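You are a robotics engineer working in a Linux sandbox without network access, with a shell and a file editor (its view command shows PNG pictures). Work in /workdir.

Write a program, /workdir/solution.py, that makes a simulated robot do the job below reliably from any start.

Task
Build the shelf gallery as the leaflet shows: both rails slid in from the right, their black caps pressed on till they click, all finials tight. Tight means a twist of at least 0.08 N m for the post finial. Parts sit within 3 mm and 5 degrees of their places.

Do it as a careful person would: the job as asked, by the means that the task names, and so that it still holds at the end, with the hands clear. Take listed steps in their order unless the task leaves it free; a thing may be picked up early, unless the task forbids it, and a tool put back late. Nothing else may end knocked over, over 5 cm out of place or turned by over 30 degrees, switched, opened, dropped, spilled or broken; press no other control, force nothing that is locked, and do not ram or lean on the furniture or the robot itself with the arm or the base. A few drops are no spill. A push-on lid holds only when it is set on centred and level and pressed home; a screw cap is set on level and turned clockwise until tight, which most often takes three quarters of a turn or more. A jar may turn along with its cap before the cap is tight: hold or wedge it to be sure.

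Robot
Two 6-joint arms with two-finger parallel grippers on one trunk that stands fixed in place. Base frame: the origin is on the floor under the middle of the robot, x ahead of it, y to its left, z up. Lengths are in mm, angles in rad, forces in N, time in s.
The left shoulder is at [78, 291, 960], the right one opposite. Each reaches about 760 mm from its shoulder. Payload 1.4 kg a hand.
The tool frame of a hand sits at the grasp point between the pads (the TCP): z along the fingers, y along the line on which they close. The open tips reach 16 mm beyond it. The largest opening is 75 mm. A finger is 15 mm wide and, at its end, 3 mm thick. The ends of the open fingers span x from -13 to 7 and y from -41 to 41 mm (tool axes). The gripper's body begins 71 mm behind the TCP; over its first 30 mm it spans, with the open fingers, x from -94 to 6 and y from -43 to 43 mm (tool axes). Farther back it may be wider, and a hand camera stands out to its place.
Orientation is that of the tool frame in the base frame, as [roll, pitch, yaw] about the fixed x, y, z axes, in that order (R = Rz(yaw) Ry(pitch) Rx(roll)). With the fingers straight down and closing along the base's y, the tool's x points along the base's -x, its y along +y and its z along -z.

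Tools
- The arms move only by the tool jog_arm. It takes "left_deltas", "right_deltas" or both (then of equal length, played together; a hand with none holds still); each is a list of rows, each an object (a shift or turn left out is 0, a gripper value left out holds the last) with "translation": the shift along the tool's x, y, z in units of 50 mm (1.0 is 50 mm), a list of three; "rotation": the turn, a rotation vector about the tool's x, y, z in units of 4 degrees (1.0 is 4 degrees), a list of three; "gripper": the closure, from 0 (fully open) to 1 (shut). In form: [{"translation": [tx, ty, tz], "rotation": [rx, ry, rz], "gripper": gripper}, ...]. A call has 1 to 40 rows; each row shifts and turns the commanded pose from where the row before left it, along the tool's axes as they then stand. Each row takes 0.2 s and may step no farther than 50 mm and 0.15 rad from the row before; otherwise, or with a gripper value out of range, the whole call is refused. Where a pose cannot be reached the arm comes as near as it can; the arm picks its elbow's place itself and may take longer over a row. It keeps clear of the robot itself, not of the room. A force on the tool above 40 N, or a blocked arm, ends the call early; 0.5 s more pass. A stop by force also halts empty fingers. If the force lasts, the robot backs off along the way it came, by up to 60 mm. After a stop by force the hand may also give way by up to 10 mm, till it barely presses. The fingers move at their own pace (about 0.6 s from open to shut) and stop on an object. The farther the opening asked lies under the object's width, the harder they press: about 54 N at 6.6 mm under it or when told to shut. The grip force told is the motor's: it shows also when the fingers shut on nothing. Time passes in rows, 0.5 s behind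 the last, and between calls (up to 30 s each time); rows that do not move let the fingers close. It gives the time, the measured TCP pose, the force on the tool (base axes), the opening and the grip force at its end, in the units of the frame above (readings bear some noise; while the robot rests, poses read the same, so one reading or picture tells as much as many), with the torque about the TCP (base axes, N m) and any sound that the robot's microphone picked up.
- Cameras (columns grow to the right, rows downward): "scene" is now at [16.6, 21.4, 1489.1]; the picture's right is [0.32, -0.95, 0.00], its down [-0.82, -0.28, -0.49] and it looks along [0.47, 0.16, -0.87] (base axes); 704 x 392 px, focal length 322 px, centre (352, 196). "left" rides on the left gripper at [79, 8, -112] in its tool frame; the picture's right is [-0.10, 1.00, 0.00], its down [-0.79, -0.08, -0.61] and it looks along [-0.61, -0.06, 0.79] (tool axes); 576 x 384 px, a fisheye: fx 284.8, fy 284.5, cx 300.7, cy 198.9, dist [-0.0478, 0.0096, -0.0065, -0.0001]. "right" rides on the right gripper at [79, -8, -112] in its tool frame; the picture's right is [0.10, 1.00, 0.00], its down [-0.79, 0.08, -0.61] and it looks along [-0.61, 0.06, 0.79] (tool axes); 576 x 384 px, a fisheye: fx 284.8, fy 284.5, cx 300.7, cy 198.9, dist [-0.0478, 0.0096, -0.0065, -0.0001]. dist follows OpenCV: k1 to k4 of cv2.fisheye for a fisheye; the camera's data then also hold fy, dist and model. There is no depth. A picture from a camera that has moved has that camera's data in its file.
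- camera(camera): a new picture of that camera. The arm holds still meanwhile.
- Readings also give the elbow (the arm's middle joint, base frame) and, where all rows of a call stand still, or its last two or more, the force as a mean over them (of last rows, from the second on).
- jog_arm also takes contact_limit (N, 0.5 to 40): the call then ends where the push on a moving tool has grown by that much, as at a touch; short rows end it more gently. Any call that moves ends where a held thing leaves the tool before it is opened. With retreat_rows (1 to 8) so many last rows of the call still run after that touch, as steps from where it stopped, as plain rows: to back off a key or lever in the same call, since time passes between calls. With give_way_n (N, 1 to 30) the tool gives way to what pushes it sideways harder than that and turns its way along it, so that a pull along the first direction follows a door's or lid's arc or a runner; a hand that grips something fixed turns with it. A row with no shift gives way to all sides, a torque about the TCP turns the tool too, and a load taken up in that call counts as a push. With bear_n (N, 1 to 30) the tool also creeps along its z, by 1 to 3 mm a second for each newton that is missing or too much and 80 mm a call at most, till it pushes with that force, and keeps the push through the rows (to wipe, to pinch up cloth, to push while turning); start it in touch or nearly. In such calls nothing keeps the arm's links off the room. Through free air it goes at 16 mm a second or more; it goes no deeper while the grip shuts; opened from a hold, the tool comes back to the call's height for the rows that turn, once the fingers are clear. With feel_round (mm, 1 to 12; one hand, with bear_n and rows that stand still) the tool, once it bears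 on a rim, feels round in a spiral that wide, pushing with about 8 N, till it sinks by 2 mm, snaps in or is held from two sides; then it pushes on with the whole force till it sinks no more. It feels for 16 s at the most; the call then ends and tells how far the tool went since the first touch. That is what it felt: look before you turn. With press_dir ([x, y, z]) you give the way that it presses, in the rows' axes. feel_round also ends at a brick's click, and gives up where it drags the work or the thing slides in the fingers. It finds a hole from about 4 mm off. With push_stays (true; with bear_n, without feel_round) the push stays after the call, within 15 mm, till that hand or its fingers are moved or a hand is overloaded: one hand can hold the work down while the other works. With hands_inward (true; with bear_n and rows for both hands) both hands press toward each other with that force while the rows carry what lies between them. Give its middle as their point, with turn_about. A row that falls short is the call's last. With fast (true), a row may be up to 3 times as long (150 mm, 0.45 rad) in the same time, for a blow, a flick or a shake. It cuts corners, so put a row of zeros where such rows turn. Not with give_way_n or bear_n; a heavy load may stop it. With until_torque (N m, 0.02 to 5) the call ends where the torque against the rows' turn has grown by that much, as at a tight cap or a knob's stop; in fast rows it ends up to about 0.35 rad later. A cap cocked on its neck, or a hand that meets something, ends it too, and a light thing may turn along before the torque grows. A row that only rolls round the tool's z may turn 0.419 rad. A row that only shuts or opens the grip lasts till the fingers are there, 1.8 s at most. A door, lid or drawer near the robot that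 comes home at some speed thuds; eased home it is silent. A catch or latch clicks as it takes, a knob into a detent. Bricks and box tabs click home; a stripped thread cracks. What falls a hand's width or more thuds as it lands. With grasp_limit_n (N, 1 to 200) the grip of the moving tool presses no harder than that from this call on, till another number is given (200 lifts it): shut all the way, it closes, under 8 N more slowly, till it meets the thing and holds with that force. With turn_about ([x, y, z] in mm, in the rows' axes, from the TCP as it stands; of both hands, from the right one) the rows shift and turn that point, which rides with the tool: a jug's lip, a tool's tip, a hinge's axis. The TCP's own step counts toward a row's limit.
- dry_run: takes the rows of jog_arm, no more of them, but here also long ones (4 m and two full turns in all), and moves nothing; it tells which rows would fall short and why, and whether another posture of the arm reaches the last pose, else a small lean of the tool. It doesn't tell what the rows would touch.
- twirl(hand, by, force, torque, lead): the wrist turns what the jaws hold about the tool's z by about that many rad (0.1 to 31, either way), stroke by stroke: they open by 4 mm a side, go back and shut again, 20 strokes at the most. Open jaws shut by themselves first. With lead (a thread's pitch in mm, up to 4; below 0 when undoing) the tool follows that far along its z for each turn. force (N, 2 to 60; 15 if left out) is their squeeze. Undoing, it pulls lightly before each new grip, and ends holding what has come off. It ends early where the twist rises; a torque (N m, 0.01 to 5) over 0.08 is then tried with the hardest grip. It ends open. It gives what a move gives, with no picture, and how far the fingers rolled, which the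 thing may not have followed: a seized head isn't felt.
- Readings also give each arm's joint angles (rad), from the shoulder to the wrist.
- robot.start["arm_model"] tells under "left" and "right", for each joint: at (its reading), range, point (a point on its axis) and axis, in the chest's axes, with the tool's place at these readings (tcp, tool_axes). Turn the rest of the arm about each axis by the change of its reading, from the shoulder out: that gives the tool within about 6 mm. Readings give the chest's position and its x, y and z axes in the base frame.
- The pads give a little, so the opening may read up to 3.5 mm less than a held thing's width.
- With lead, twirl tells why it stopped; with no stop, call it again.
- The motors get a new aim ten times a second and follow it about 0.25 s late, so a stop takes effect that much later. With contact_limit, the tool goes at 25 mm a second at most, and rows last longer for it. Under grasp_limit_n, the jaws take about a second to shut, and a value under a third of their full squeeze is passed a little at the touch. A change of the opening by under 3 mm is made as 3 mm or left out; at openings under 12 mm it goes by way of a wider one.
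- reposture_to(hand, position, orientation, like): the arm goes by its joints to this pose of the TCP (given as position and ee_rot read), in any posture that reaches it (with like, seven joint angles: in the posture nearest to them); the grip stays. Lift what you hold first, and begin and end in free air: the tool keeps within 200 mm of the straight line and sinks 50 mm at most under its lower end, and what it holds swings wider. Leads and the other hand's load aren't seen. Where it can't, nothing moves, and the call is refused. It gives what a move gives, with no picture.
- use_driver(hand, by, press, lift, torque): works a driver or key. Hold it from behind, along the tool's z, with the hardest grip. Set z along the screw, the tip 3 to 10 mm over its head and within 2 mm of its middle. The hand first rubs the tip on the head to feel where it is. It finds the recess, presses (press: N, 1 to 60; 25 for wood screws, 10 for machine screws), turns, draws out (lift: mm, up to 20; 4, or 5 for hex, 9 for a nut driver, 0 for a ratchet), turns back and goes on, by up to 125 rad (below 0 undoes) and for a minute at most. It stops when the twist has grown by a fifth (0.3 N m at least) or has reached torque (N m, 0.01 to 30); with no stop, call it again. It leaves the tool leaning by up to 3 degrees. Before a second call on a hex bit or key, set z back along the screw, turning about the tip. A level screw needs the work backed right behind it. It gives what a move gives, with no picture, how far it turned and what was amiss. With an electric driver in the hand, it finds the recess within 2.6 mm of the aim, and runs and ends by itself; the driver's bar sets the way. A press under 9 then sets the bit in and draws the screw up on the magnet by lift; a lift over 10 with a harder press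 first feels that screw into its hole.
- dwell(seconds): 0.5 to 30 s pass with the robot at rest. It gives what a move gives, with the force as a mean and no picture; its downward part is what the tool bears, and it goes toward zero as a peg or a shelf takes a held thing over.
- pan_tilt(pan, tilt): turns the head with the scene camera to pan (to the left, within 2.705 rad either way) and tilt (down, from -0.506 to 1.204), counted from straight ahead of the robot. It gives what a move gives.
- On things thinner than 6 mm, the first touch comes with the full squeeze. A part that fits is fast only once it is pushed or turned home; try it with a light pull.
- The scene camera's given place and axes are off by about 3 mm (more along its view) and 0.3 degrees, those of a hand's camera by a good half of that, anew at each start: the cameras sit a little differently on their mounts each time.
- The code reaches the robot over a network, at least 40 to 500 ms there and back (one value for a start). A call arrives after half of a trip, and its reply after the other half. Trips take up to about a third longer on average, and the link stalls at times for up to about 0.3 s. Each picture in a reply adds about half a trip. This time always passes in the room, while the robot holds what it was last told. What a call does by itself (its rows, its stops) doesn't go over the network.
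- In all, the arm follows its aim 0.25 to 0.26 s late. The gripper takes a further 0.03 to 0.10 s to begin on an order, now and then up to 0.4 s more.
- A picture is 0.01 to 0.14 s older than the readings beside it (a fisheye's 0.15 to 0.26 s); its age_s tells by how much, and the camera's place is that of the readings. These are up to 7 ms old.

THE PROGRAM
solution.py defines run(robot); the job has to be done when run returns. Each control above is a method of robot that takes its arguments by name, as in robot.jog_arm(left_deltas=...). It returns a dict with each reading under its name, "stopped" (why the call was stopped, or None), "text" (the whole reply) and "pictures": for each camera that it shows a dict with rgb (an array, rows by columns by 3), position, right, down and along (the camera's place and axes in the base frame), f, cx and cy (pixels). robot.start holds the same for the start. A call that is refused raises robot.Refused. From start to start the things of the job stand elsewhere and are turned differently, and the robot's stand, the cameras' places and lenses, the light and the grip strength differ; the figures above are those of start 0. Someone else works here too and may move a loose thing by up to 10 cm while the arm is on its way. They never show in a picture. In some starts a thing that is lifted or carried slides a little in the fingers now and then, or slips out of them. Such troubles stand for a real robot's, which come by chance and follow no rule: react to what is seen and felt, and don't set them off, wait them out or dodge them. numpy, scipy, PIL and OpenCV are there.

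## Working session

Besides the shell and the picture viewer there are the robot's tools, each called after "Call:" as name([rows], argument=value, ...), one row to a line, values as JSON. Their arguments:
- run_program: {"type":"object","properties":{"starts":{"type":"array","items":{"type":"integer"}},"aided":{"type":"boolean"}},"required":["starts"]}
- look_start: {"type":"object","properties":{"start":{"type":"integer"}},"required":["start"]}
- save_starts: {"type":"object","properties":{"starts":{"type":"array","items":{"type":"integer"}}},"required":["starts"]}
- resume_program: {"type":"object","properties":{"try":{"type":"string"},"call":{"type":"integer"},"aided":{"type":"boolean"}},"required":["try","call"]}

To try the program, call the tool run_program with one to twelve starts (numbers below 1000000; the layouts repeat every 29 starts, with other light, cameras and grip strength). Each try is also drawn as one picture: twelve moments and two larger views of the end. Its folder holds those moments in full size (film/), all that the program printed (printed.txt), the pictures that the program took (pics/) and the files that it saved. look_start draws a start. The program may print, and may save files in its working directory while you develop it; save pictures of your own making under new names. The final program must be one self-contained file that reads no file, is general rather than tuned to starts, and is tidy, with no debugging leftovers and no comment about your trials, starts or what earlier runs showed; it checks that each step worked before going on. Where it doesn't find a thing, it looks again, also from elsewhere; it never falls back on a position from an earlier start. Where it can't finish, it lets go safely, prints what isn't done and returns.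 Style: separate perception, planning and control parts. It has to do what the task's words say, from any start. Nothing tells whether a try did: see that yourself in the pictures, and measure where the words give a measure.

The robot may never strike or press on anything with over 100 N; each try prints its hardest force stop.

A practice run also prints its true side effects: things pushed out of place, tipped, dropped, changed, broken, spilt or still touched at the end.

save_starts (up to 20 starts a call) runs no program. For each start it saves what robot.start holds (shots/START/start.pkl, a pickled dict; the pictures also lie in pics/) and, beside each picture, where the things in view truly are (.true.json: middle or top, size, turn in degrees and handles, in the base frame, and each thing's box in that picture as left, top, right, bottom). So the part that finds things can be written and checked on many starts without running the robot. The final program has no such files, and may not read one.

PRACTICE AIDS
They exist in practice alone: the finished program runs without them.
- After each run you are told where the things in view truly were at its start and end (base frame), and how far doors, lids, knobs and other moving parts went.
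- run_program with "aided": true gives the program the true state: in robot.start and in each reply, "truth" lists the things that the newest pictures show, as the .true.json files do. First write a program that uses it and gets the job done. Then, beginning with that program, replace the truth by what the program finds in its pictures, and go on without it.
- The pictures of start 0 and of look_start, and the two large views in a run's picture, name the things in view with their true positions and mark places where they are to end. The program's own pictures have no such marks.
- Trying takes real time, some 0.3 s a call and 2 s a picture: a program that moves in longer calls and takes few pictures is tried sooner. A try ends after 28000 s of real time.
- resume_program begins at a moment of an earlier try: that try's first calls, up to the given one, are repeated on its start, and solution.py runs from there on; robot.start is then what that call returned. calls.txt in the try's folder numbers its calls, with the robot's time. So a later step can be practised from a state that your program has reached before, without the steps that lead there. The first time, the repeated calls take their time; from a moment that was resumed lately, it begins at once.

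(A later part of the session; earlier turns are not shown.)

View /workdir/v/a.png

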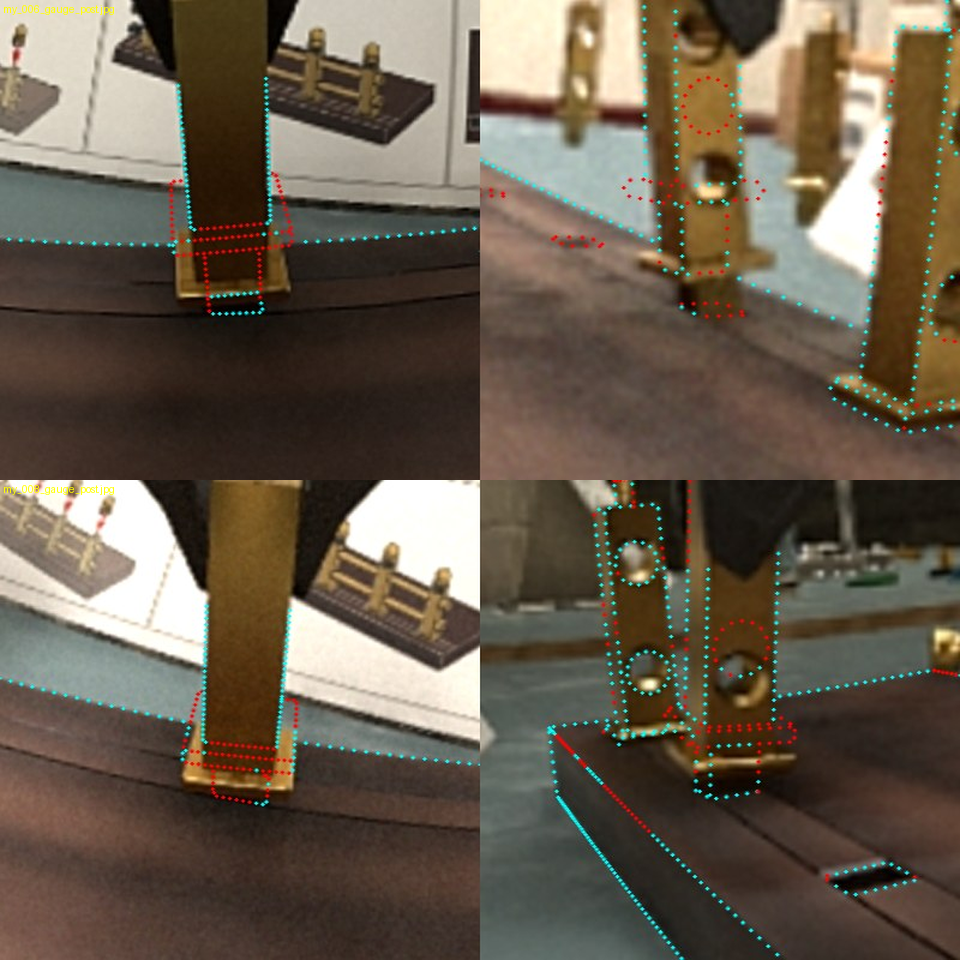

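View /workdir/v/b.png

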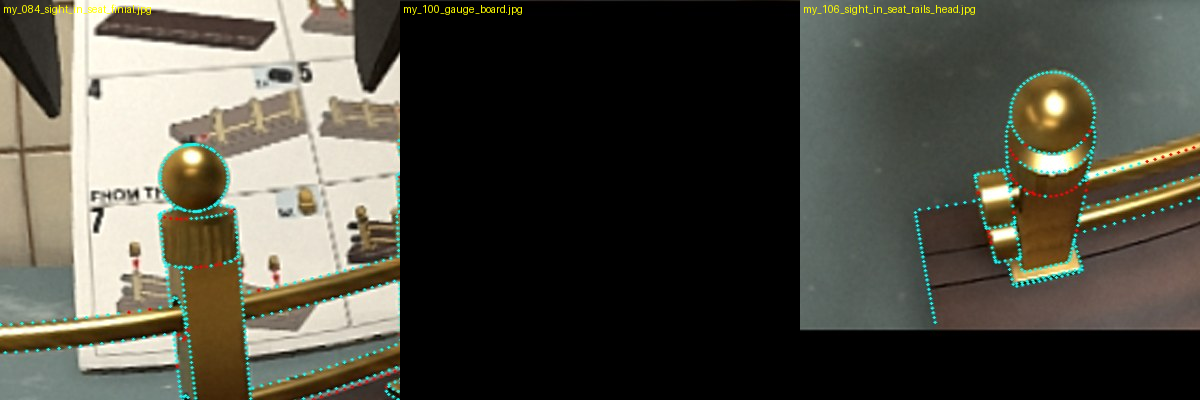

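```bash
cd /workdir && cat src/calib.py src/solid.py; ls *.py
```

```text
# ----------------------------------------------------------------------------
# Perception: where an arm truly is, and the views of its camera
# ----------------------------------------------------------------------------
class ArmModel:
    """Maps the joint angles that the motors read to the true poses of tool and camera.

    Its parameters are the joints' offsets, their sag under load, and small misplacements of base and tool."""

    MEAN = np.concatenate([np.zeros(6), np.radians([0, 0.08, -0.2, 0.6, 0.25, 0.7]), np.zeros(12)])
    SPREAD = np.concatenate([np.radians([1, 1.2, 2.5, 3, 1, 3]), np.radians([0.01, 0.05, 0.3, 0.3, 0.2, 0.3]),
                             [10, 5, 3, 0.003, 0.003, 0.003], [1.5, 1.2, 1.2, 0.002, 0.002, 0.002]])

    def __init__(self, side):
        self.side = side
        self.mount = CAMERA_MOUNT[side]
        self.calibrated = False
        self.set(self.MEAN)

    def set(self, x):
        self.x = x.copy()
        self.offsets, self.sag = self.x[:6], self.x[6:12]
        at_base = pose(p=ARM_BASE[self.side])
        self.base, self.tip = at_base @ twist(x[12:18]) @ inverse(at_base), twist(x[18:24])

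    def tool(self, q, load=None):
        load = gravity_load(self.side, q) if load is None else load
        return self.base @ forward(self.side, q + self.offsets + self.sag * load) @ self.tip

    def rough_joints(self, T):
        """Readings for true tool poses (..., 4, 4), leaving out the sag."""
        return solve_joints(self.side, inverse(self.base) @ T @ inverse(self.tip)) - self.offsets

    def joints(self, T):
        q = self.rough_joints(T)
        return q if np.isnan(q).any() else q - self.sag * gravity_load(self.side, q)


class View:
    """A picture of a hand camera, with the arm's state at that moment and the bodies of the other hand."""

    def __init__(self, raw, model, q, gap, table_tint=None, occluders=()):
        self.picture, self.occluders = Picture(raw, table_tint), list(occluders)
        self.lens, self.model, self.q, self.gap = self.picture.lens, model, q, gap
        self.load = gravity_load(model.side, q)
        self.update()

    def update(self):
        """Takes over the arm model's present state."""
        self.tool = self.model.tool(self.q, self.load)
        self.camera = self.tool @ self.model.mount
        self.from_base, self.from_tool = inverse(self.camera), inverse(self.model.mount)
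        self.hand_mask = self.picture.rim | self.mask_of(hand_bodies(self.model.side, self.gap), self.from_tool, 8)
        fingers = self.mask_of(finger_bodies(self.gap), self.from_tool, 3 if self.model.calibrated else 8)
        self.picture.blocked = (self.hand_mask | fingers).astype(np.float32)

    def shows(self, points):
        """Which of the points (base frame) lie in the free part of the picture."""
        seen = apply(self.from_base, points)
        uv = self.lens.project(seen)
        inside = (seen[:, 2] > 5) & (uv > 2).all(1) & (uv < vec(self.lens.width - 3, self.lens.height - 3)).all(1)
        return inside & (read_along(self.picture.blocked, uv[:, None])[:, 0] < 0.5)

    def may_show(self, thing):
        seen = apply(self.from_base, thing.middle)
        reach = np.linalg.norm(seen)
        return seen[2] + thing.shape.radius > 0.5 * reach and reach < 600 + thing.shape.radius

    def mask_of(self, bodies, to_camera, grow):
        return silhouette(self.lens, [(shape, to_camera @ T) for shape, T in bodies], grow)


def fit_mount(model, views):
    """Finds the camera's place on the gripper from the outlines of the fingers."""
    nominal, sightings = CAMERA_MOUNT[model.side], []
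    for view in views:
        view.picture.blocked = view.hand_mask.astype(np.float32)
        sightings += [Sighting(view.picture, shape, lambda x, T=T: inverse(nominal @ twist(x)) @ T, creases=False)
                      for shape, T in finger_bodies(view.gap)]
    fit = Fit(sightings, [1.2, 1.2, 2.2, 0.001, 0.001, 0.001], reaches=(10, 6, 4, 2.5))
    if fit.share > 0.4:
        model.mount = nominal @ twist(fit.x)
    for view in views:
        view.update()


def sight_board(view, board_pose, reaches=(30, 20, 10, 5, 3, 2.5)):
    """Fit of the camera's pose to the board in one view; its parameters turn and shift the camera."""
    place = Sighting(view.picture, BOARD_SHAPE, lambda x: inverse(view.camera @ twist(x)) @ board_pose)
    fit = Fit([place], [15, 15, 15, 0.08, 0.08, 0.08], reaches=reaches)
    fit.camera_on_board = inverse(board_pose) @ view.camera @ twist(fit.x)
    return fit


def calibrate(board_pose, sighted):
    """Adjusts the arm models and the board's place on the table to (view, board fit) pairs.

    Returns the board's pose and each pair's misfit in standard deviations."""
    models = list({view.model.side: view.model for view, _ in sighted}.values())
    unmodelled = np.diag(vec(0.7, 0.7, 0.7, 0.0025, 0.0025, 0.0025) ** 2)
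    whiten = [np.linalg.inv(np.linalg.cholesky(fit.covariance + unmodelled)) for _, fit in sighted]
    mean = np.concatenate([np.zeros(3)] + [m.MEAN for m in models])
    spread = np.concatenate([[50, 50, 0.2]] + [m.SPREAD for m in models])

    def board_at(z):
        x = z * spread
        return board_pose @ pose(rot_z(x[2]), vec(x[0], x[1], 0))

    def misfits(z):
        for model, x in zip(models, np.split((mean + z * spread)[3:], len(models))):
            model.set(x)
        board = board_at(z)
        cameras = [view.model.tool(view.q, view.load) @ view.model.mount for view, _ in sighted]
        return np.array([W @ untwist(inverse(board @ fit.camera_on_board) @ camera)
                         for W, camera, (_, fit) in zip(whiten, cameras, sighted)])

    z = (np.concatenate([np.zeros(3)] + [m.x for m in models]) - mean) / spread
    for _ in range(4):
        now = misfits(z)
        slope = np.stack([(misfits(z + 1e-3 * e) - now) / 1e-3 for e in np.eye(len(z))], -1)
        weight = 1 / np.sqrt(1 + (now ** 2).mean(1) / 4)
        A, b = (slope * weight[:, None, None]).reshape(-1, len(z)), (now * weight[:, None]).ravel()
        z = z - np.linalg.solve(A.T @ A + np.eye(len(z)), A.T @ b + z)
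    return board_at(z), np.sqrt((misfits(z) ** 2).mean(1))


def calibrate_on_board(views, guesses):
    """Calibrates the arms on the board, which lies near one of the guessed poses. Returns its pose, or None."""
    def sound(sighted):
        return [(view, fit) for view, fit in sighted if fit.share > 0.6 and fit.extent[0] > 60]

    rated = [(T, [(view, sight_board(view, T)) for view in views]) for T in guesses]
    board, sighted = max(rated, key=lambda entry: sum(fit.support[0] * fit.share for _, fit in entry[1]))
    for _ in range(2):
        if min(sum(view.model.side == side for view, _ in sound(sighted)) for side in ARM_BASE) < 3:
            return None
        board, _ = calibrate(board, sound(sighted))
        for view in views:
            view.update()
        sighted = [(view, sight_board(view, board, (8, 4, 2.5))) for view in views]
    return board


# ----------------------------------------------------------------------------
# Perception: shapes made of convex solids, and the edges they show to a camera
# ----------------------------------------------------------------------------
class Solid:
    """Convex hull of some points, with its face planes and edges."""

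    def __init__(self, points):
        points = np.asarray(points, float)
        hull = ConvexHull(points)
        self.corners = points[hull.vertices]
        self.planes = hull.equations[np.unique(hull.equations.round(4), axis=0, return_index=True)[1]]
        self.middle = (points.min(0) + points.max(0)) / 2
        self.radius = np.linalg.norm(points - self.middle, axis=1).max()
        normals, edges = hull.equations[:, :3], []
        for i, (simplex, neighbours) in enumerate(zip(hull.simplices, hull.neighbors)):
            for k, j in enumerate(neighbours):
                if j > i and normals[i] @ normals[j] < 0.99999:
                    a, b = np.delete(simplex, k)
                    edges.append((points[a], points[b], normals[i], normals[j]))
        self.edges = np.array(edges)
        self.slices = self._slices(points)

    def _slices(self, points):
        """Corners of short pieces of the solid, each of which a fisheye shows as nearly convex."""
        axis = np.ptp(points, axis=0).argmax()
        a, b = self.edges[:, 0], self.edges[:, 1]
        cuts = np.linspace(points[:, axis].min(), points[:, axis].max(), int(np.ptp(points[:, axis]) / 45) + 2)
        slices = []
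        for low, high in zip(cuts, cuts[1:]):
            inside = (np.maximum(a, b)[:, axis] >= low) & (np.minimum(a, b)[:, axis] <= high)
            run = (b - a)[inside]
            t0, t1 = (np.clip((c - a[inside, axis]) / (run[:, axis] + 1e-9), 0, 1) for c in (low, high))
            steps = np.linspace(0, 1, 4 if len(a) < 40 else 2)[:, None]
            t = np.where(np.abs(run[:, axis]) < 1e-6, steps, t0 + steps * (t1 - t0))
            slices.append(np.unique((a[inside] + t[..., None] * run).reshape(-1, 3).round(3), axis=0))
        return slices

    def entry(self, eye, rays, grow=0.0):
        """Ray parameter at which each ray from `eye` enters the solid (inf where it misses)."""
        out = np.full(len(rays), np.inf)
        to_middle = self.middle - eye
        along = rays @ to_middle / np.linalg.norm(rays, axis=1)
        near = np.flatnonzero(to_middle @ to_middle - along ** 2 < (self.radius + 2 * abs(grow)) ** 2)
        if len(near):
            height = self.planes[:, :3] @ eye + self.planes[:, 3] - grow
            rate = rays[near] @ self.planes[:, :3].T
            t = -height / np.where(np.abs(rate) < 1e-9, 1e-9, rate)
            first = np.where(rate <= -1e-9, t, -np.inf).max(1)
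            last = np.where(rate > -1e-9, t, np.inf).min(1)
            out[near] = np.where((first < last) & (last > 0), first, np.inf)
        return out

    def distance(self, points):
        """Lower bound of the points' distance from the solid; negative inside."""
        return (points @ self.planes[:, :3].T + self.planes[:, 3]).max(-1)


def box(x, y, z):
    return Solid([(a, b, c) for a in x for b in y for c in z])


def square_bar(side, z0, z1):
    return box((-side / 2, side / 2), (-side / 2, side / 2), (z0, z1))


def ring(radius, z, count=24):
    a = (np.arange(count) + 0.5) * 2 * math.pi / count
    return np.column_stack([radius * np.cos(a), radius * np.sin(a), np.full(count, z)])


def turned(*profile, count=24):
    """Solid of revolution about z from (radius, z) pairs."""
    return Solid(np.vstack([ring(r * (1 + 3.3 / count ** 2), z, count) for r, z in profile]))


def ball(radius, z):
    return turned(*[(radius * math.sin(a), z - radius * math.cos(a)) for a in np.linspace(0.15, math.pi - 0.15, 12)])


OUTLINE, CREASE, DARK_MARK, ANY_MARK = range(4)


class Shape:
    """Solids of one material, and marks: closed lines (points, face normal, kind) on their faces."""

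    def __init__(self, material, solids, marks=()):
        self.material, self.solids = material, solids
        self.edges = np.vstack([s.edges for s in solids])
        self.inner = np.vstack([np.tile(s.corners.mean(0), (len(s.edges), 1)) for s in solids])
        self.sharp = np.einsum("ij,ij->i", self.edges[:, 2], self.edges[:, 3]) < 0.5
        self.kinds = np.full(len(self.edges), CREASE)
        for points, normal, kind in marks:
            n = len(points)
            normals = np.tile(normal, (n, 1))
            self.edges = np.vstack([self.edges, np.stack([points, np.roll(points, 1, 0), normals, normals], 1)])
            self.inner = np.vstack([self.inner, np.tile(points.mean(0), (n, 1))])
            self.sharp = np.concatenate([self.sharp, np.ones(n, bool)])
            self.kinds = np.concatenate([self.kinds, np.full(n, kind)])
        self.corners = np.vstack([s.corners for s in solids])
        self.middle = (self.corners.min(0) + self.corners.max(0)) / 2
        self.radius = np.linalg.norm(self.corners - self.middle, axis=1).max()

    def entry(self, eye, rays, grow=0.0):
        return np.min([s.entry(eye, rays, grow) for s in self.solids], axis=0)

    def distance(self, points):
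        return np.min([s.distance(points) for s in self.solids], axis=0)

    def edge_samples(self, eye, spacing):
        """Points, tangents, inward directions, kinds and weights of the edges facing `eye`.

        `spacing` is the angle between samples as the eye sees them."""
        a, b, n1, n2 = (self.edges[:, k] for k in range(4))
        sight = eye - (a + b) / 2
        reach = np.linalg.norm(sight, axis=1)
        f1, f2 = np.einsum("ij,ij->i", sight, n1) / reach, np.einsum("ij,ij->i", sight, n2) / reach
        outline = (f1 > 0) != (f2 > 0)
        keep = np.flatnonzero(outline | (self.sharp & (np.minimum(f1, f2) > 0.12)))
        span = np.linalg.norm(np.cross((b - a)[keep], sight[keep]), axis=1) / reach[keep] ** 2 / spacing
        count = np.clip(np.round(span).astype(int), 1, 120)
        index = np.repeat(keep, count)
        t = (np.arange(len(index)) - np.repeat(np.cumsum(count) - count, count) + 0.5) / np.repeat(count, count)
        tangents = (b - a)[index]
        points = a[index] + t[:, None] * tangents
        kinds = np.where(outline[index], OUTLINE, self.kinds[index])
        weights = np.minimum(np.repeat(span / count, count), 1.0)
        tangents = tangents / np.linalg.norm(tangents, axis=1, keepdims=True)
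        return points, tangents, self.inner[index] - points, kinds, weights


def first_hit(bodies, rays, grow=0.0):
    """Nearest entry of camera rays into any of the (shape, pose in camera axes) bodies, and its index."""
    best, which = np.full(len(rays), np.inf), np.full(len(rays), -1)
    length = np.linalg.norm(rays, axis=1)
    for k, (shape, T) in enumerate(bodies):
        middle = apply(T, shape.middle)
        near = np.flatnonzero(middle @ middle - (rays @ middle / length) ** 2 < (shape.radius + 2 * abs(grow)) ** 2)
        if len(near):
            t = shape.entry(-T[:3, :3].T @ T[:3, 3], rays[near] @ T[:3, :3], grow)
            closer = t < best[near]
            best[near[closer]], which[near[closer]] = t[closer], k
    return best, which
build.py
dev.py
ed.py
kin0.py
kin1.py
layouts.py
mont.py
rp.py
rv.py
shapefit.py
solution.py
stats.py
sv.py
t1.py
t10.py
t11.py
t12.py
t13.py
t14.py
t15.py
t16.py
t17.py
t18.py
t19.py
t2.py
t20.py
t21.py
t22.py
t23.py
t24.py
t25.py
t26.py
t27.py
t28.py
t29.py
t3.py
t30.py
t31.py
t32.py
t33.py
t34.py
t35.py
t4.py
t5.py
t6.py
t7.py
t8.py
t9.py
wl.py
```

```bash
cd /workdir && f() { awk -F'[][]' -v a=$2 -v b=$3 '$2>=a && $2<=b' runs/035_start$1/log.txt | cut -c1-190; echo; }; f 23 36 135 | grep -v refind; f 23 420 512; f 23 890 897; f 13 36 150 | grep -v refind; f 13 1125 1230; f 20 752 760
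```

```text
[36] SURVEY {'board': 1, 'post holder': 1, 'rail rest': 1, 'cap rest': 1, 'rail': 2, 'post': 5, 'finial': 5, 'cap': 2} board [662.6  78.7] -105.4
[36]   take post upright [811.4 435.2 777.4] left lean 74 (34.0, 26.0)
[40]     #1 take l post 0.84/120 [ 0.3  0.1 -0.4  0.2  0.1 -0.8] cams
[45]    grip [0.8 1.8 0.3 0.3 0.4 0. ] gap 21.1
[48]   OFF left [ 0.1  0.2  0.2  2.7  0.1 -0. ] goal [-11.4  35.9 132.8 -64.2  -7.9  -6.8] [ 0.1 -0.3 -1.7]
[56]   set down post upright [561.3 223.5 777.4]
[130] SURVEY {'board': 1, 'post holder': 1, 'rail rest': 1, 'cap rest': 1, 'rail': 2, 'post': 5, 'finial': 5, 'cap': 2} board [662.   77.9] -105.4
[130]   take post upright [476.  433.8 777.9] left lean 36 (np.float64(16.0),)
[134]     #4 take l post 0.80/84 [ 1.2 -0.6  0.4 -0.1 -0.1  0.3] cams

[434]     #38 gauge l board 0.97/288 [ 0.8 -1.7 -0.5 -0.   0.2 -0.3] cap 0.81/38 [-0.3 -0.  -2.9 -0.   0.4  0.1] cams 2.8 2.3
[439]     #39 gauge r board 0.90/86 [ 0.5  0.3 -1.7 -0.1  0.4 -0.1] cams
[446]    slipped on [-3.6  1.  -1.8 -0.1 -0.  -0.1] True backing [ 1.3 -0.5  0.6  0.2  0.3  0.5]
[447]    pressed 6.0 9.0 [-0.1 -2.4  0.7] [ -5.1  -5.9 -13.8] [-6.5  0.1 -1. ] [ 6.9 -0.1 -1.7]
[448]    pressed 11.0 14.0 [-5.3 -2.8  1.4] [ -2.4  -3.6 -14.4] [-11.1  -1.6   0.3] [11.4  1.9 -3.3]
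[449]    pressed 12.5 17.0 [-6.3 -3.   1.8] [ -0.6  -2.4 -14.4] [-14.1  -0.3  -0.2] [16.7  4.6 -2.9]
[450]    borne 14 [-5.3 -2.7  2. ] [ -0.4  -2.7 -15.3] [-14.6  -0.7   0.2] [15.7  1.5 -2. ]
[451]    pressed 12.5 20.0 [-5.5 -2.6  2. ] [  0.9  -1.5 -15.6] [-14.5  -2.5   0.2] [20.3  2.3 -1.7]
[452]    borne 17 [-2.9 -2.7  2.8] [  1.   -1.4 -15.7] [-16.8  -1.1   0.5] [19.1  2.  -2.1]
[453]    pressed 12.5 23.0 [-3.  -2.5  2.6] [  2.8  -1.  -16.2] [-16.1  -1.7   1.7] [22.7 -0.4 -1.4]
[454]    borne 20 [ 0.1 -2.7  3.4] [  2.7  -0.9 -16.2] [-18.7  -3.4   1.3] [22.6 -0.1 -1.8]
[455]    pressed 12.5 25.1 [ 0.1 -2.6  3.4] [  3.7  -1.3 -16.1] [-18.8  -3.4   1.6] [24.7  0.7 -2.3]
[456]    borne 23 [ 3.1 -0.2  4.4] [  3.1  -1.7 -16.1] [-21.3  -4.6   2.1] [23.4  1.  -2.1]
[464] cap of the lower rail: the cap did not snap on
[464] SETBACK in <lambda> fit_cap squeeze
[483]     #40 gauge l board 0.97/290 [ 3.  -0.4 -0.3  0.1  0.1 -0.4] cap 0.83/37 [ 0.   0.  -0.6 -0.1  0.8  0.1] cams 3.3 3.2
[488]     #41 gauge r board 0.93/87 [ 0.7  2.9  0.3  0.   0.1 -0.3] cams
[497]    slipped on [-15.    1.4  -5.2   0.5  -1.4  -0.2] False backing [-3.9  4.9 -2.8 -0.4 -0.4 -0.7]
[500]    pressed 6.0 9.0 [-9.3 -1.6  0.4] [3.8 6.3 5.7] [-7.4 -0.5  0.5] [ 9.2 -0.4  1.5]
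[501]    pressed 11.0 14.0 [-13.6  -2.    1.1] [6.8 8.  5.5] [-11.8  -1.3  -0.2] [16.8  1.7  1.2]
[502]    ! heard: snap
[502]    pressed 12.4 17.0 [-13.9  -2.9   1.1] [8.7 9.5 5.1] [-13.9  -0.8   0.2] [19.3  0.1  0.3]
[511] DONE cap of the lower rail t=939 TRUE [-21.8  -2.9   1.8] yaw 88 tilt 91 board [663.0, 78.0]
[511]   take rail racked [425.7  33.6 750.2] right lean 6 (np.float64(7.8),)

[896]     #62 sight_in_seat l board 0.90/2 [ 0.7  1.8  0.7 -0.  -0.1 -0. ] finial 0.81/41 [ 0.  -0.2  0.1 -0.   0.1 -0.2] cams
[896]     #63 sight_in_seat l board 0.91/2 [ 0.7  1.8  0.7 -0.1 -0.1 -0. ] finial 0.81/41 [ 0.1 -0.2 -3.9 -0.   0.2 -0.2] cams
[896]   inspect finial 1 NONE TRUE [ 0.2  0.2 -0. ] yaw -72 tilt 0 board [663.0, 79.0]
[896] finial 1: the finial 1 is not to be seen in its place
[896] SETBACK in <lambda> fit_finial insp2 inspect

[36] SURVEY {'board': 1, 'post holder': 1, 'rail rest': 1, 'cap rest': 1, 'rail': 2, 'post': 5, 'finial': 5, 'cap': 2} board [562.2 149.5] -91.1
[36]   take finial lying [ 679.  -122.1  738.7] right lean 48 (34.0, 26.0)
[40]     #1 take r finial 0.83/39 [-3.2 -1.3  0.3  0.   0.1  0.8] cams
[46]    grip [-1.1 -2.1 -0.   0.2  0.  -0.2] gap 20.0
[56]   set down finial lying [ 508.  -229.7  738.7]
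[56]   take finial lying [ 758.1 -308.7  739.4] right lean 54 (34.0, 26.0)
[60]     #2 take r finial 0.88/44 [-0.8  0.4 -0.9 -0.1  0.  -1.4] cams
[65]    grip [-1.4  0.3 -0.2  0.1  0.1 -0. ] gap 31.6
[76]   set down finial lying [ 481.5 -157.9  739.4]
[150] SURVEY {'board': 1, 'post holder': 1, 'rail rest': 1, 'cap rest': 1, 'rail': 2, 'post': 5, 'finial': 5, 'cap': 2} board [562.1 150.4] -90.9
[150]   take post upright [559.4 386.6 778. ] left lean 24 (np.float64(16.0),)

[1125]    turned 6.16 True [-0.1 -0.3 -1. ] [-0.   1.1  2.4] [-0.3 -0.1  2.2] 20.0 [0.01, 0.04, 0.0]
[1133]     #70 sight_in_seat l board 0.98/69 [ 0.2  0.7 -1.4 -0.3  0.1 -0.2] finial 0.80/41 [-0.2 -0.3  0.8  0.  -0.2  0. ] cams
[1133]     #71 sight_in_seat l board 0.98/69 [ 0.2  0.7 -1.4 -0.3  0.1 -0.2] finial 0.80/41 [-0.2 -0.3 -3.1  0.1 -0.2  0. ] cams
[1133]   inspect finial 3 0.9 TRUE [ 0.8  0.  -0. ] yaw -69 tilt 0 board [566.0, 156.0]
[1133] DONE finial 3 t=2466 TRUE [ 0.8  0.  -0. ] yaw -69 tilt 0 board [566.0, 156.0]
[1133]   take finial lying [ 513.4 -373.1  739.9] right lean 4 (np.float64(20.4),)
[1137]     #72 take r finial 0.00/42 [-0.  0. -0. -0. -0.  0.] cams
[1137] finial 2: the finial is not where it was
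[1137] SETBACK in <lambda> fit_finial set_on_stud fetch take2 take
[1215]     #73 refind_board r board 0.95/493 [-0.5  0.7  0.8  0.   0.1  0.1] cams 1.4 0.8 0.6 1.4 0.7
[1215]     #74 refind_board r board 0.95/493 [3.9 1.8 0.8 0.  0.1 1.8] cams 1.4 0.8 0.6 1.4 0.7
[1215] SURVEY {'board': 1, 'post holder': 1, 'rail rest': 1, 'cap rest': 1, 'rail': 2, 'post': 5, 'finial': 5, 'cap': 2} board [561.8 149.8] -91.1
[1215]   take finial lying [ 589.1 -422.7  739.7] right lean 18 (np.float64(20.4),)
[1219]     #75 take r finial 0.83/42 [-2.4 -1.3  0.3 -0.  -0.  -2.1] cams
[1226]    grip [-0.6 -0.3 -0.9  0.1 -0.   0.2] gap 20.0

[758]     #57 sight_in_seat r board 0.78/6 [ 0.8  2.   1.  -0.2 -0.2 -0.1] finial 0.79/42 [-0.2 -0.   0.6  0.1  0.2 -0. ] cams
[758]     #58 sight_in_seat r board 0.78/6 [ 0.8  2.   0.9 -0.2 -0.2 -0.1] finial 0.79/42 [-0.2 -0.  -3.3  0.1  0.2  0. ] cams
[758]   inspect finial 5 NONE TRUE [-0.4  1.4 -0. ] yaw -67 tilt 0 board [552.0, 139.0]
[758] finial 5: the finial 5 is not to be seen in its place
[758] SETBACK in <lambda> fit_finial insp2 inspect
```

```bash
cd /workdir && cat src/room.py src/grasp.py
```

```text
# ----------------------------------------------------------------------------
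# Planning: clearances, and routes between postures
# ----------------------------------------------------------------------------
def beads_along(*heights_and_radii):
    """Balls (x, y, z, radius) on a part's axis, which stand in for it in clearance checks."""
    return np.array([(0, 0, z, r) for z, r in heights_and_radii], float)


BEADS = {POST: beads_along((7, 7.5), (19, 14), *[(z, 11) for z in (31, 43, 55, 67, 79)], (91, 5)),
         FINIAL: beads_along((7, 11), (22.6, 9.2)),
         CAP: beads_along((7, 8), (17, 8)),
         RAIL: beads_along((4, 8), *[(z, 4.5) for z in np.arange(15, RAIL_LENGTH, 8)])}
FINGER_SOLIDS = FINGERS[1].solids + FINGER_ROOTS[1].solids
CAMERA_BODY = Solid([(x, y, z) for x, z in ((86, -101), (100, -120), (81, -136), (66, -117)) for y in (-20, 20)])
HAND_SOLIDS = [box((-94, 8), (-48, 48), (-125, -66)), box((-84, -4), (-40, 40), (-200, -125)),
               box((0, 78), (-16, 16), (-150, -112)), CAMERA_BODY]
HAND_SHAPE = Shape("black", HAND_SOLIDS)
FINGER_PROBES = np.array([(x, y, z) for z, back, thick in ((16, -4.4, 3), (8, -9.5, 4), (0, -15, 5.4), (-11, -24.4, 7.2),
                                                           (-24, -31, 13), (-37, -38, 18), (-50, -60, 25))
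                          for x in (7, back) for y in (0, thick)])
HAND_PROBES = np.vstack([s.corners for s in HAND_SOLIDS] +
                        [[(x, y, -66) for x in (-94, -60, -26, 8) for y in (-48, -16, 16, 48)]])
HAND_BEADS = vec((-65, 0, -95, 58), (-20, 0, -95, 58), (40, 0, -130, 30), (84, 0, -120, 30))
LINK_RADIUS = 66.0
ROBOT_BLOCKS = [(pose(p=vec(40, 0, 815)), vec(123, 453, 33)), (pose(p=vec(0, 0, 1200)), vec(50, 50, 360))] + \
               [(pose(p=base - 35 * UP), vec(52, 52, 80)) for base in ARM_BASE.values()]


def carried(T, points):
    """Points (k, 3) under each of the poses (n, 4, 4)."""
    return points @ T[..., :3, :3].swapaxes(-1, -2) + T[..., None, :3, 3]


def placed_beads(T, beads):
    points = carried(T, beads[:, :3])
    return np.concatenate([points, np.broadcast_to(beads[:, 3:], points.shape[:-1] + (1,))], -1)


def bead_gap(a, b):
    """Least distance between the balls a (n, k, 4) and the balls b (m, 4), for each n."""
    square = (a[..., :3] ** 2).sum(-1)[..., None] + (b[:, :3] ** 2).sum(-1) - 2 * a[..., :3] @ b[:, :3].T
    return (np.sqrt(np.maximum(square, 0)) - a[..., 3:] - b[:, 3]).min((1, 2), initial=1e3)


def link_beads(side, q):
    """Balls along the upper arm, the forearm and the wrist, for postures (n, 6)."""
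    def limb(length, angle):
        return length * np.column_stack([np.sin(angle) * np.cos(q[:, 0]), np.sin(angle) * np.sin(q[:, 0]), np.cos(angle)])
    shoulder = ARM_BASE[side] + limb(SHOULDER_OUT, math.pi / 2 + 0 * q[:, 0])
    elbow = shoulder + limb(UPPER_ARM, q[:, 1])
    knuckle = elbow + limb(FOREARM[2], q[:, 1] + q[:, 2] - math.pi / 2)
    wrist = knuckle + limb(FOREARM[0], q[:, 1] + q[:, 2])
    centre = wrist + limb(WRIST_DROP, q[:, 1:4].sum(1))
    points = np.stack([shoulder + t * (elbow - shoulder) for t in (0.4, 0.6, 0.8, 1)] +
                      [knuckle + t * (wrist - knuckle) for t in (0, 0.25, 0.5, 0.75, 1)] + [centre], 1)
    return np.concatenate([points, np.full(points.shape[:2] + (1,), LINK_RADIUS)], -1)


class Room:
    """What one arm has to keep clear of: things, clutter, the table, the robot and, if given, the other arm."""

    TIP_LEEWAY = 4.0

    def __init__(self, model, things, clutter, other=None):
        self.model, self.clutter = model, clutter
        self.blocks = list(ROBOT_BLOCKS)
        beads = [np.zeros((0, 4))]
        for thing in things:
            if thing.kind in BEADS:
                beads.append(placed_beads(thing.pose, BEADS[thing.kind]))
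            else:
                self.blocks += [(thing.pose @ pose(p=s.middle), np.ptp(s.corners, axis=0) / 2) for s in thing.shape.solids]
        self.other = np.zeros((0, 4))
        if other is not None:
            fingers = [(x, s * (other.gap / 2 + y), z, r) for s in (1, -1)
                       for x, y, z, r in ((0, 2, 8, 10), (-8, 3, -10, 18), (-20, 10, -42, 32))]
            self.other = np.vstack([placed_beads(other.pose, np.vstack([HAND_BEADS, fingers])),
                                    link_beads(other.side, other.q[None] + other.model.offsets)[0]])
        self.beads = np.vstack(beads + [self.other])

    def above_ground(self, points):
        """Distance of points from the table, the clutter, the fixtures and the robot's stand."""
        gap = points[..., 2] - self.clutter.height(points[..., :2])
        for T, half in self.blocks:
            out = np.abs(apply(inverse(T), points)) - half
            gap = np.minimum(gap, np.linalg.norm(np.maximum(out, 0), axis=-1) + np.minimum(out.max(-1), 0))
        return gap

    def hand_clearance(self, tools, gap):
        """Room around the hand at tool poses (n, 4, 4); the fingertips count as a little farther off the ground."""
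        probes = np.vstack([FINGER_PROBES * vec(1, s, 1) + vec(0, s * gap / 2, 0) for s in (1, -1)] + [HAND_PROBES])
        clear = (self.above_ground(carried(tools, probes)) + self.TIP_LEEWAY * (probes[:, 2] > 4)).min(1)
        at = tools[:, :3, 3]
        near = self.beads[np.linalg.norm(self.beads[:, :3] - np.clip(self.beads[:, :3], at.min(0), at.max(0)), axis=1) < 280]
        local = (near[:, :3] - at[:, None]) @ tools[:, :3, :3]
        beyond = np.abs(local[..., 1]) - gap / 2
        folded = np.stack([local[..., 0], np.maximum(beyond, 0), local[..., 2]], -1)
        distance = np.min([s.distance(folded) for s in FINGER_SOLIDS], axis=0)
        distance = np.where(beyond < 0, np.hypot(distance, beyond), distance)
        distance = np.min([distance] + [s.distance(local) for s in HAND_SOLIDS], axis=0)
        return np.minimum(clear, (distance - near[:, 3]).min(1, initial=1e3))

    def part_clearance(self, kind, poses):
        beads = placed_beads(poses, BEADS[kind])
        return np.minimum((self.above_ground(beads[..., :3]) - beads[..., 3]).min(1), bead_gap(beads, self.beads))

    def link_clearance(self, q):
        return bead_gap(link_beads(self.model.side, q + self.model.offsets), self.other)

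    def other_clearance(self, tools):
        """Room between the other arm and this one, at tool poses (n, 4, 4)."""
        postures = np.nan_to_num(self.model.rough_joints(tools))
        return np.minimum(self.link_clearance(postures), bead_gap(placed_beads(tools, HAND_BEADS), self.other))

    def clearance(self, q, gap, held=None):
        """Room around the arm and what it holds, at postures (n, 6)."""
        tools = np.array([self.model.tool(one, 0.0) for one in q])
        clear = np.minimum(self.hand_clearance(tools, gap), self.link_clearance(q))
        return clear if held is None else np.minimum(clear, self.part_clearance(held.kind, tools @ held.local))


JOINT_LEVERS = vec(450, 450, 350, 220, 160, 130)
TRAVEL_CLEARANCE = 25.0


def joint_steps(waypoints, step):
    out = [waypoints[0]]
    for a, b in zip(waypoints, waypoints[1:]):
        out += list(np.linspace(a, b, int(np.abs(b - a).max() / step) + 2)[1:])
    return np.array(out)


def postures_above(model, q):
    """Postures with the tool turned as at q, but higher and, where need be, nearer to the robot."""
    T = model.tool(q)
    found = []
    for rise in (25, 70, 130, 200):
        tools = np.array([shifted(T, rise * UP - back * heading(q[0])) for back in range(0, 200, 20)])
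        postures = model.rough_joints(tools)
        found += list(postures[joint_margin(postures) > 0.04][:1])
    back = np.array([shifted(T, -d * T[:3, 2]) for d in (40, 100)])
    return found + [p for p in model.rough_joints(back) if joint_margin(p) > 0.04]


def hub_postures(model):
    tools = [pose(tool_down(bearing + turn, 0.25), ARM_BASE[model.side] + 370 * heading(bearing) + 20 * UP)
             for bearing in np.radians(np.arange(-60, 61, 30)) for turn in (-1.3, 0, 1.3)]
    return [q for q in model.rough_joints(np.array(tools)) if joint_margin(q) > 0.04]


def plan_route(room, start, goal, gap, held=None):
    """Waypoints (postures) of a short way from start to goal that keeps clear, or None."""
    nodes = np.array([start, goal] + postures_above(room.model, start) + postures_above(room.model, goal) +
                     hub_postures(room.model))
    cost = np.linalg.norm((nodes[:, None] - nodes) * JOINT_LEVERS, axis=-1) + 30
    at_ends = room.clearance(nodes[:2], gap, held)
    checked = set()
    for _ in range(150):
        _, previous = dijkstra(cost, indices=0, return_predecessors=True)
        if previous[1] < 0:
            break
        chain = [1]
        while chain[0] != 0:
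            chain.insert(0, previous[chain[0]])
        for edge in zip(chain, chain[1:]):
            if edge not in checked:
                path = joint_steps(nodes[list(edge)], 0.025)
                from_ends = np.linalg.norm((path[:, None] - nodes[:2]) * JOINT_LEVERS, axis=-1)
                needed = np.minimum((at_ends - 2.5 + 0.08 * from_ends).min(1), TRAVEL_CLEARANCE)
                if (room.clearance(path, gap, held) < needed).any():
                    cost[edge] = np.inf
                    break
                checked.add(edge)
        else:
            return list(nodes[chain[1:]])
    return None


def insight(eyes, focus):
    """What views from the eyes (..., 3) tell of a point's place, as information matrices."""
    sight = focus - eyes
    square = (sight ** 2).sum(-1)[..., None, None]
    return (np.eye(3) - sight[..., :, None] * sight[..., None, :] / square) * 180 ** 2 / np.maximum(square, 150 ** 2)


def doubt(information, axis):
    """The error (about mm) that is left of a point's place, mainly across an axis."""
    weights = np.eye(3) - 0.8 * np.outer(axis, axis)
    return np.sqrt(np.einsum("ij,...ji", weights, np.linalg.inv(information + 0.03 * np.eye(3))) / 2)


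def share_seen(eye, points, bodies):
    return (first_hit([(shape, shifted(T, -eye)) for shape, T in bodies], points - eye, 0.5)[0] >= 1).mean()


def plan_lookouts(room, present, points, bodies, known, axis):
    """Tool poses from which the camera, looking past the bodies, adds most to what is `known` of some points.

    Returns the best few, each with what will be known then."""
    model, focus = room.model, points.mean(0)
    bearing = bearing_of(focus, model.side)
    tools = [present]
    for turn, lean, aside in itertools.product(range(-120, 121, 15), (-15, 0, 15, 30, 45, 60), (-0.55, 0, 0.55)):
        R = tool_down(bearing + math.radians(turn), math.radians(lean))
        tools += [pose(R, focus - R @ (model.mount[:3, 3] + reach * unit(vec(ahead, aside, 1))))
                  for reach in (170, 210, 260, 320, 400) for ahead in (-0.16, -0.38)]
    tools = np.array(tools)
    q = model.rough_joints(tools)
    seen = (focus - tools[:, :3, 3])[:, None] @ tools[:, :3, :3] - model.mount[:3, 3]
    ahead, aside = (seen[:, 0, k] / seen[:, 0, 2] for k in (0, 1))
    usable = (joint_margin(q) > 0.08) & (seen[:, 0, 2] > 0) & (np.abs(ahead + 0.27) < 0.17) & (np.abs(aside) < 0.7)
    tools, q = tools[usable], q[usable]
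    eyes = (tools @ model.mount)[:, :3, 3]
    gains = insight(eyes, focus)
    extra = 1 + 0.2 * np.abs(aside[usable]) + 0.15 * (np.flatnonzero(usable) > 0) + 0.3 * ramp(joint_margin(q), 0.35, 0.1)
    cost = doubt(known + gains, axis) * extra
    cost[np.minimum(room.hand_clearance(tools, 75.0), room.link_clearance(q)) < 28] = np.inf
    found = []
    for k in np.argsort(cost)[:min(np.isfinite(cost).sum(), 120)]:
        then = known + gains[k] * share_seen(eyes[k], points, bodies) ** 3
        found.append((doubt(then, axis) * extra[k], tools[k], then))
    return [entry[1:] for entry in sorted(found, key=lambda entry: entry[0])[:6]]


# ----------------------------------------------------------------------------
# Planning: grasps, and chains of grasps that bring a part to its place
# ----------------------------------------------------------------------------
class Grasps:
    """Tool poses in a part's frame: for each grasp, its copies under the part's symmetry."""

    def __init__(self, entries, spins):
        self.spins = np.radians(spins)
        self.tools = np.array([pose(rot_z(a)) for a in self.spins]) @ np.array([entry[0] for entry in entries])[:, None]
        self.widths, self.costs = (np.array([entry[k] for entry in entries]) for k in (1, 2))


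def across(height, pitch, depth, spin=0):
    """The fingers close across the axis at `height`, with that point `depth` beyond the TCP."""
    return pose(tool_down(math.radians(spin), math.radians(pitch)), UP * height) @ pose(p=-UP * depth)


def astride(height, pitch, overlap):
    """Like `across`, with the fingertips reaching `overlap` past the axis where the pitch allows."""
    axis = across(height, pitch, 0)[2, :3]
    past = unit(UP - axis * axis[2])
    return across(height, pitch, np.clip(((FINGERTIPS @ past).max() - overlap) / max(past[2], 0.05), 6, 16))


def over_post(pitch):
    """Across a finial, with the fingertips just clear of the post under it."""
    T = across(0, pitch, 9.5)
    return shifted(T, UP * (3.5 - apply(T, FINGERTIPS)[:, 2].min()))


def end_to_end(middle, depth, flip):
    return pose(tool_axes(vec(1, 0, 0), UP * flip), vec(-depth, 0, middle))


FINGERTIPS = np.array([(x, y, 16.0) for x in (-4.4, 6.5) for y in (-3, 3)])
ALL_ROUND = range(0, 360, 8)
GRASPS = {
    POST: Grasps([(across(height, pitch, depth, spin), POST_WIDTH, cost) for spin in (0, 90) for pitch in range(-84, 85, 6)
                  for height, depth, cost in ((64, 0, 0.0), (76, 0, 0.3), (66, 8, 0.6), (80, 10, 2.0))], (0, 180)),
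    FINIAL: Grasps([(across(8, pitch, depth), FINIAL_WIDTH, cost) for pitch in range(-150, 151, 6)
                    for depth, cost in ((5, 0.0), (9.5, 0.5))] +
                   [(end_to_end(16, 9, flip), 31.8, 2.0) for flip in (1, -1)], ALL_ROUND),
    CAP: Grasps([(astride(height, pitch, 4.3), 15.2, cost) for pitch in range(-174, 181, 6)
                 for height, cost in ((11, 0.0), (14, 0.5))] +
                [(end_to_end(12, 10, flip), CAP_LENGTH, 2.0) for flip in (1, -1)], ALL_ROUND),
    RAIL: Grasps([(astride(height, side * pitch, overlap), 7.8, cost + extra) for side in (1, -1) for pitch in range(48, 133, 7)
                  for height, cost in ((150, 0.0), (176, 0.7), (120, 1.0)) for overlap, extra in ((10, 0), (4, 1))],
                 ALL_ROUND)}
TURNING = Grasps([(over_post(pitch), FINIAL_WIDTH, 0.0) for pitch in range(-60, 79, 6)], ALL_ROUND)
FINGER_ROOM = 16.0
APPROACH = 35.0
HOP_COST = 4.0


def with_approach(tools):
    """Tool poses (..., 4, 4), those from which the fingers close in on them, and those a little above."""
    back, above = tools.copy(), tools.copy()
    back[..., :3, 3] -= APPROACH * tools[..., :3, 2]
    above[..., 2, 3] += 20
    return [tools, back, above]


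def rate_tools(room, stages, gap, reserve=1.0):
    """Cost of taking the tool through stages (each n poses); inf where less than the reserve of room is left."""
    margin = np.min([joint_margin(room.model.rough_joints(tools)) for tools in stages], axis=0)
    cost = np.full(len(margin), np.inf)
    index, clear = np.flatnonzero(margin > 0.025 * reserve), np.inf
    for tools in stages:
        if len(index):
            clear = np.minimum(clear, room.hand_clearance(tools[index], gap))
            index, clear = index[clear > 3 * reserve], clear[clear > 3 * reserve]
    if len(index):
        axes = stages[0][index, :3, :3]
        cost[index] = (4 * ramp(margin[index], 0.3, 0) ** 2 + 4 * ramp(clear, 12, 3) ** 2 +
                       1.5 * (1 + axes[:, 2, 2]) + 4 * axes[:, 2, 1] ** 2)
    return cost


def rate_grasps(room, grasps, poses, stages=with_approach):
    """Cost of each grasp's copies, for a part that passes through the poses."""
    cost = np.full(grasps.tools.shape[:2], np.inf)
    tools = poses[0] @ grasps.tools
    for width in np.unique(grasps.widths):
        mask = (grasps.widths == width)[:, None] & (tools[..., 2, 2] < -0.1)
        passed = stages(tools[mask]) + [T @ grasps.tools[mask] for T in poses[1:]]
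        cost[mask] = rate_tools(room, passed, width + FINGER_ROOM)
    return cost


class Hop:
    """One arm takes a part with the tool at `grasp` in the part's frame, and brings the part to `target`."""

    def __init__(self, side, grasp, width, target, stance, cost):
        self.side, self.grasp, self.width, self.target, self.stance, self.cost = side, grasp, width, target, stance, cost


def plan_hop(rooms, thing, goal_costs, resting_places):
    """The first hop of the cheapest chain to the goal, or None.

    `goal_costs` holds each arm's costs of the grasps there; `resting_places()` yields (pose, stance) pairs."""
    grasps = GRASPS[thing.kind]
    here = {side: rate_grasps(room, grasps, [thing.pose]) for side, room in rooms.items()}
    nowhere = np.full(grasps.tools.shape[:2], np.inf)
    places = [(thing.pose, thing.stance), (None, None)]
    costs = [[here[side].min(1) for side in rooms], [goal_costs.get(side, nowhere).min(1) for side in rooms]]
    if np.min(np.sum(costs, axis=0) + grasps.costs) > 1.5 * HOP_COST:
        for T, stance in resting_places():
            places.append((T, stance))
            costs.append([rate_grasps(room, grasps, [T]).min(1) for room in rooms.values()])
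    costs = np.array(costs) + grasps.costs / 2
    edges = np.array([(one + costs).min((1, 2)) for one in costs]) + HOP_COST
    edges[:, 2:] += [1.5 * (stance.name == "upright" and thing.kind is POST) for _, stance in places[2:]]
    total, following = dijkstra(edges.T, indices=1, return_predecessors=True)
    if not np.isfinite(total[0]):
        return None
    arm, grasp = np.unravel_index((costs[0] + costs[following[0]]).argmin(), costs[0].shape)
    side = list(rooms)[arm]
    return Hop(side, grasps.tools[grasp, here[side][grasp].argmin()], grasps.widths[grasp], *places[following[0]], total[0])


STAGING_AIMS = [(370, 0), (330, 170), (330, -170), (450, 330), (450, -330)]


def free_spots(things, clutter, area):
    """Points on the table or on the rail rest, and how much even, free ground lies round each."""
    xy = np.stack(np.meshgrid(np.arange(max(area[0][0] + 55, 250), 620, 12.0),
                              np.arange(max(area[0][1] + 90, -480), 480, 12.0)), -1).reshape(-1, 2)
    ground = ground_height([t for t in things if t.kind is RAIL_REST], xy)
    free = np.linalg.norm(xy[:, None] - Room(None, things, clutter).beads[:, :2], axis=-1).min(1, initial=100.0)
    for radius in (90, 75, 60, 45, 30, 15):
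        around = xy[:, None] + ring(radius, 0, 16)[:, :2]
        uneven = np.maximum(ground_height(things, around), clutter.height(around)) != ground[:, None]
        free[uneven.any(1)] = np.minimum(free, radius - 15)[uneven.any(1)]
    free[ground_height(things, xy) != ground] = 0
    return np.column_stack([xy, ground]), np.minimum(free, 70)


def resting_places(thing, things, clutter, area):
    """Poses in which a part may be set down near a few handy spots, each with its stance."""
    others = [t for t in things if t is not thing]
    room, (spots, free) = Room(None, others, clutter), free_spots(others, clutter, area)
    for aim in STAGING_AIMS:
        spot = spots[(np.linalg.norm(spots[:, :2] - aim, axis=1) - 3 * free + 1e4 * (free < 25)).argmin()]
        for stance in thing.kind.stances:
            for turn in np.radians(np.arange(0, 360, 30)) if stance.name == "lying" or thing.kind is POST else [0.0]:
                for local in stance.poses[:2 if thing.kind is POST and stance.name == "lying" else 1]:
                    T = pose(rot_z(turn), spot) @ local
                    if not stance.on_table and room.part_clearance(thing.kind, shifted(T, 12 * UP)[None])[0] > 6:
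                        yield T, stance


CATCH_POINTS = {POST: (60, 70, 80), FINIAL: (6.6, 22.6), CAP: (11,)}
CATCH_WIDTH = 34.0


def plan_catch(room, thing):
    """A cost, and a tool pose that just catches hold of a far part with level fingers, however the part is turned."""
    bearing = bearing_of(thing.middle, room.model.side)
    tools = np.array([pose(tool_down(bearing + math.radians(turn), math.radians(lean)), apply(thing.pose, height * UP)) @
                      pose(p=-depth * UP) for turn in range(-60, 61, 5) for lean in range(10, 85, 2)
                      for height in CATCH_POINTS[thing.kind] for depth in (5, 8, 10.5, 13)])
    beads = placed_beads(thing.pose, BEADS[thing.kind])
    local = (beads[:, :3] - tools[:, None, :3, 3]) @ tools[:, :3, :3]
    missed = np.maximum(np.min([solid.distance(local * vec(1, 0, 1)) for solid in FINGER_SOLIDS], axis=0), 0)
    half = np.where(missed < beads[:, 3], np.sqrt(np.maximum(beads[:, 3] ** 2 - missed ** 2, 0)), -1e3)
    high, low = (local[..., 1] + half).max(1), (local[..., 1] - half).min(1)
    tools[:, :3, 3] += tools[:, :3, 1] * (high + low)[:, None] / 2
    cost = rate_tools(room, with_approach(tools), CATCH_WIDTH + FINGER_ROOM, 0.3) + (high - low) / 8
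    cost += 6 * ramp(np.take_along_axis(local[..., 2], half.argmax(1)[:, None], 1)[:, 0], 5, 13) ** 2
    cost[high - low > CATCH_WIDTH + 3] = np.inf
    return cost.min(), tools[cost.argmin()]


def haul_targets(thing, side, things, spots, free):
    """Poses of a part that is drawn to the free spots with the hand leaning as before, and their costs."""
    origin = vec(*thing.middle[:2], ground_height(things, thing.middle[:2]))
    spots, free = spots[free >= 40][::3], free[free >= 40][::3]
    turns = bearing_of(spots, side) - bearing_of(origin, side)
    targets = np.array([pose(rot_z(turn), spot) @ pose(p=-origin) @ thing.pose for turn, spot in zip(turns, spots)])
    return targets, np.abs(np.linalg.norm((spots - ARM_BASE[side])[:, :2], axis=1) - 450) / 30 - free / 15


def plan_standoff(room, T, gap):
    """A pose straight back from the tool pose T, if possible with the fingers well clear of everything."""
    tools = np.array([shifted(T, -d * T[:3, 2]) for d in np.arange(APPROACH - 10, 101, 10)])
    clear = np.where(joint_margin(room.model.rough_joints(tools)) > 0.03, room.hand_clearance(tools, gap), -1e3)
    return tools[np.minimum(clear, TRAVEL_CLEARANCE).argmax()]


def rate_giving(model, tools, point, force):
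    """Cost of how far the soft joints give when the tool exerts a force at a point."""
    costs = []
    for q in model.rough_joints(tools):
        _, origins, axes = arm_chain(model.side, q + model.offsets)
        levers = np.cross(axes, point - origins)
        gives = levers @ force / 1000 / JOINT_STIFFNESS
        costs.append(8 * np.abs(gives).max() + (np.linalg.norm(gives @ levers) / 40) ** 2)
    return np.array(costs)


def rate_pressing(room, grasps, poses, force):
    """Like `rate_grasps`, for a part that is to be pressed on with a force at the first of the poses."""
    cost = rate_grasps(room, grasps, poses)
    usable = np.isfinite(cost)
    cost[usable] += rate_giving(room.model, poses[0] @ grasps.tools[usable], poses[0][:3, 3], force)
    return cost


def plan_stroke(rooms, seat):
    """The longest easy clockwise stroke round a finial at the pose `seat`: a side, and tool poses in the seat's frame."""
    best = 1.0, None, None
    for side, room in rooms.items():
        for tools, cost in zip(TURNING.tools, rate_grasps(room, TURNING, [seat])):
            for first in np.flatnonzero(np.isfinite(cost)):
                order = (first - np.arange(len(cost))) % len(cost)
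                worth = np.cumsum(1 - cost[order] / 4.5)
                if worth.max() > best[0]:
                    best = worth.max(), side, tools[order[:worth.argmax() + 1]]
    return best[1:]


def plan_prod(room, points, way, force):
    """A cost, and tool poses with the shut fingertips behind each of the points, to push along `way`."""
    axes = np.array([tool_down(math.radians(yaw), math.radians(lean)) @ rot_z(math.radians(spin))
                     for yaw in range(0, 360, 12) for lean in range(0, 76, 12) for spin in range(0, 360, 45)])
    axes = axes[axes[:, :, 2] @ way > -0.1]
    tips = FINGERTIPS @ axes.swapaxes(1, 2)
    reach = tips.mean(1) + np.outer((tips @ way).max(1) - tips.mean(1) @ way, way)
    stages = [np.array([pose(R, point - r) for R, r in zip(axes, reach)]) for point in points]
    cost = rate_tools(room, stages + with_approach(stages[0])[1:], 0.0)
    usable = np.isfinite(cost)
    cost[usable] += 2 * rate_giving(room.model, stages[-1][usable], points[-1], force * way) - 2 * axes[usable, :, 2] @ way
    return cost.min(), [tools[cost.argmin()] for tools in stages]
```

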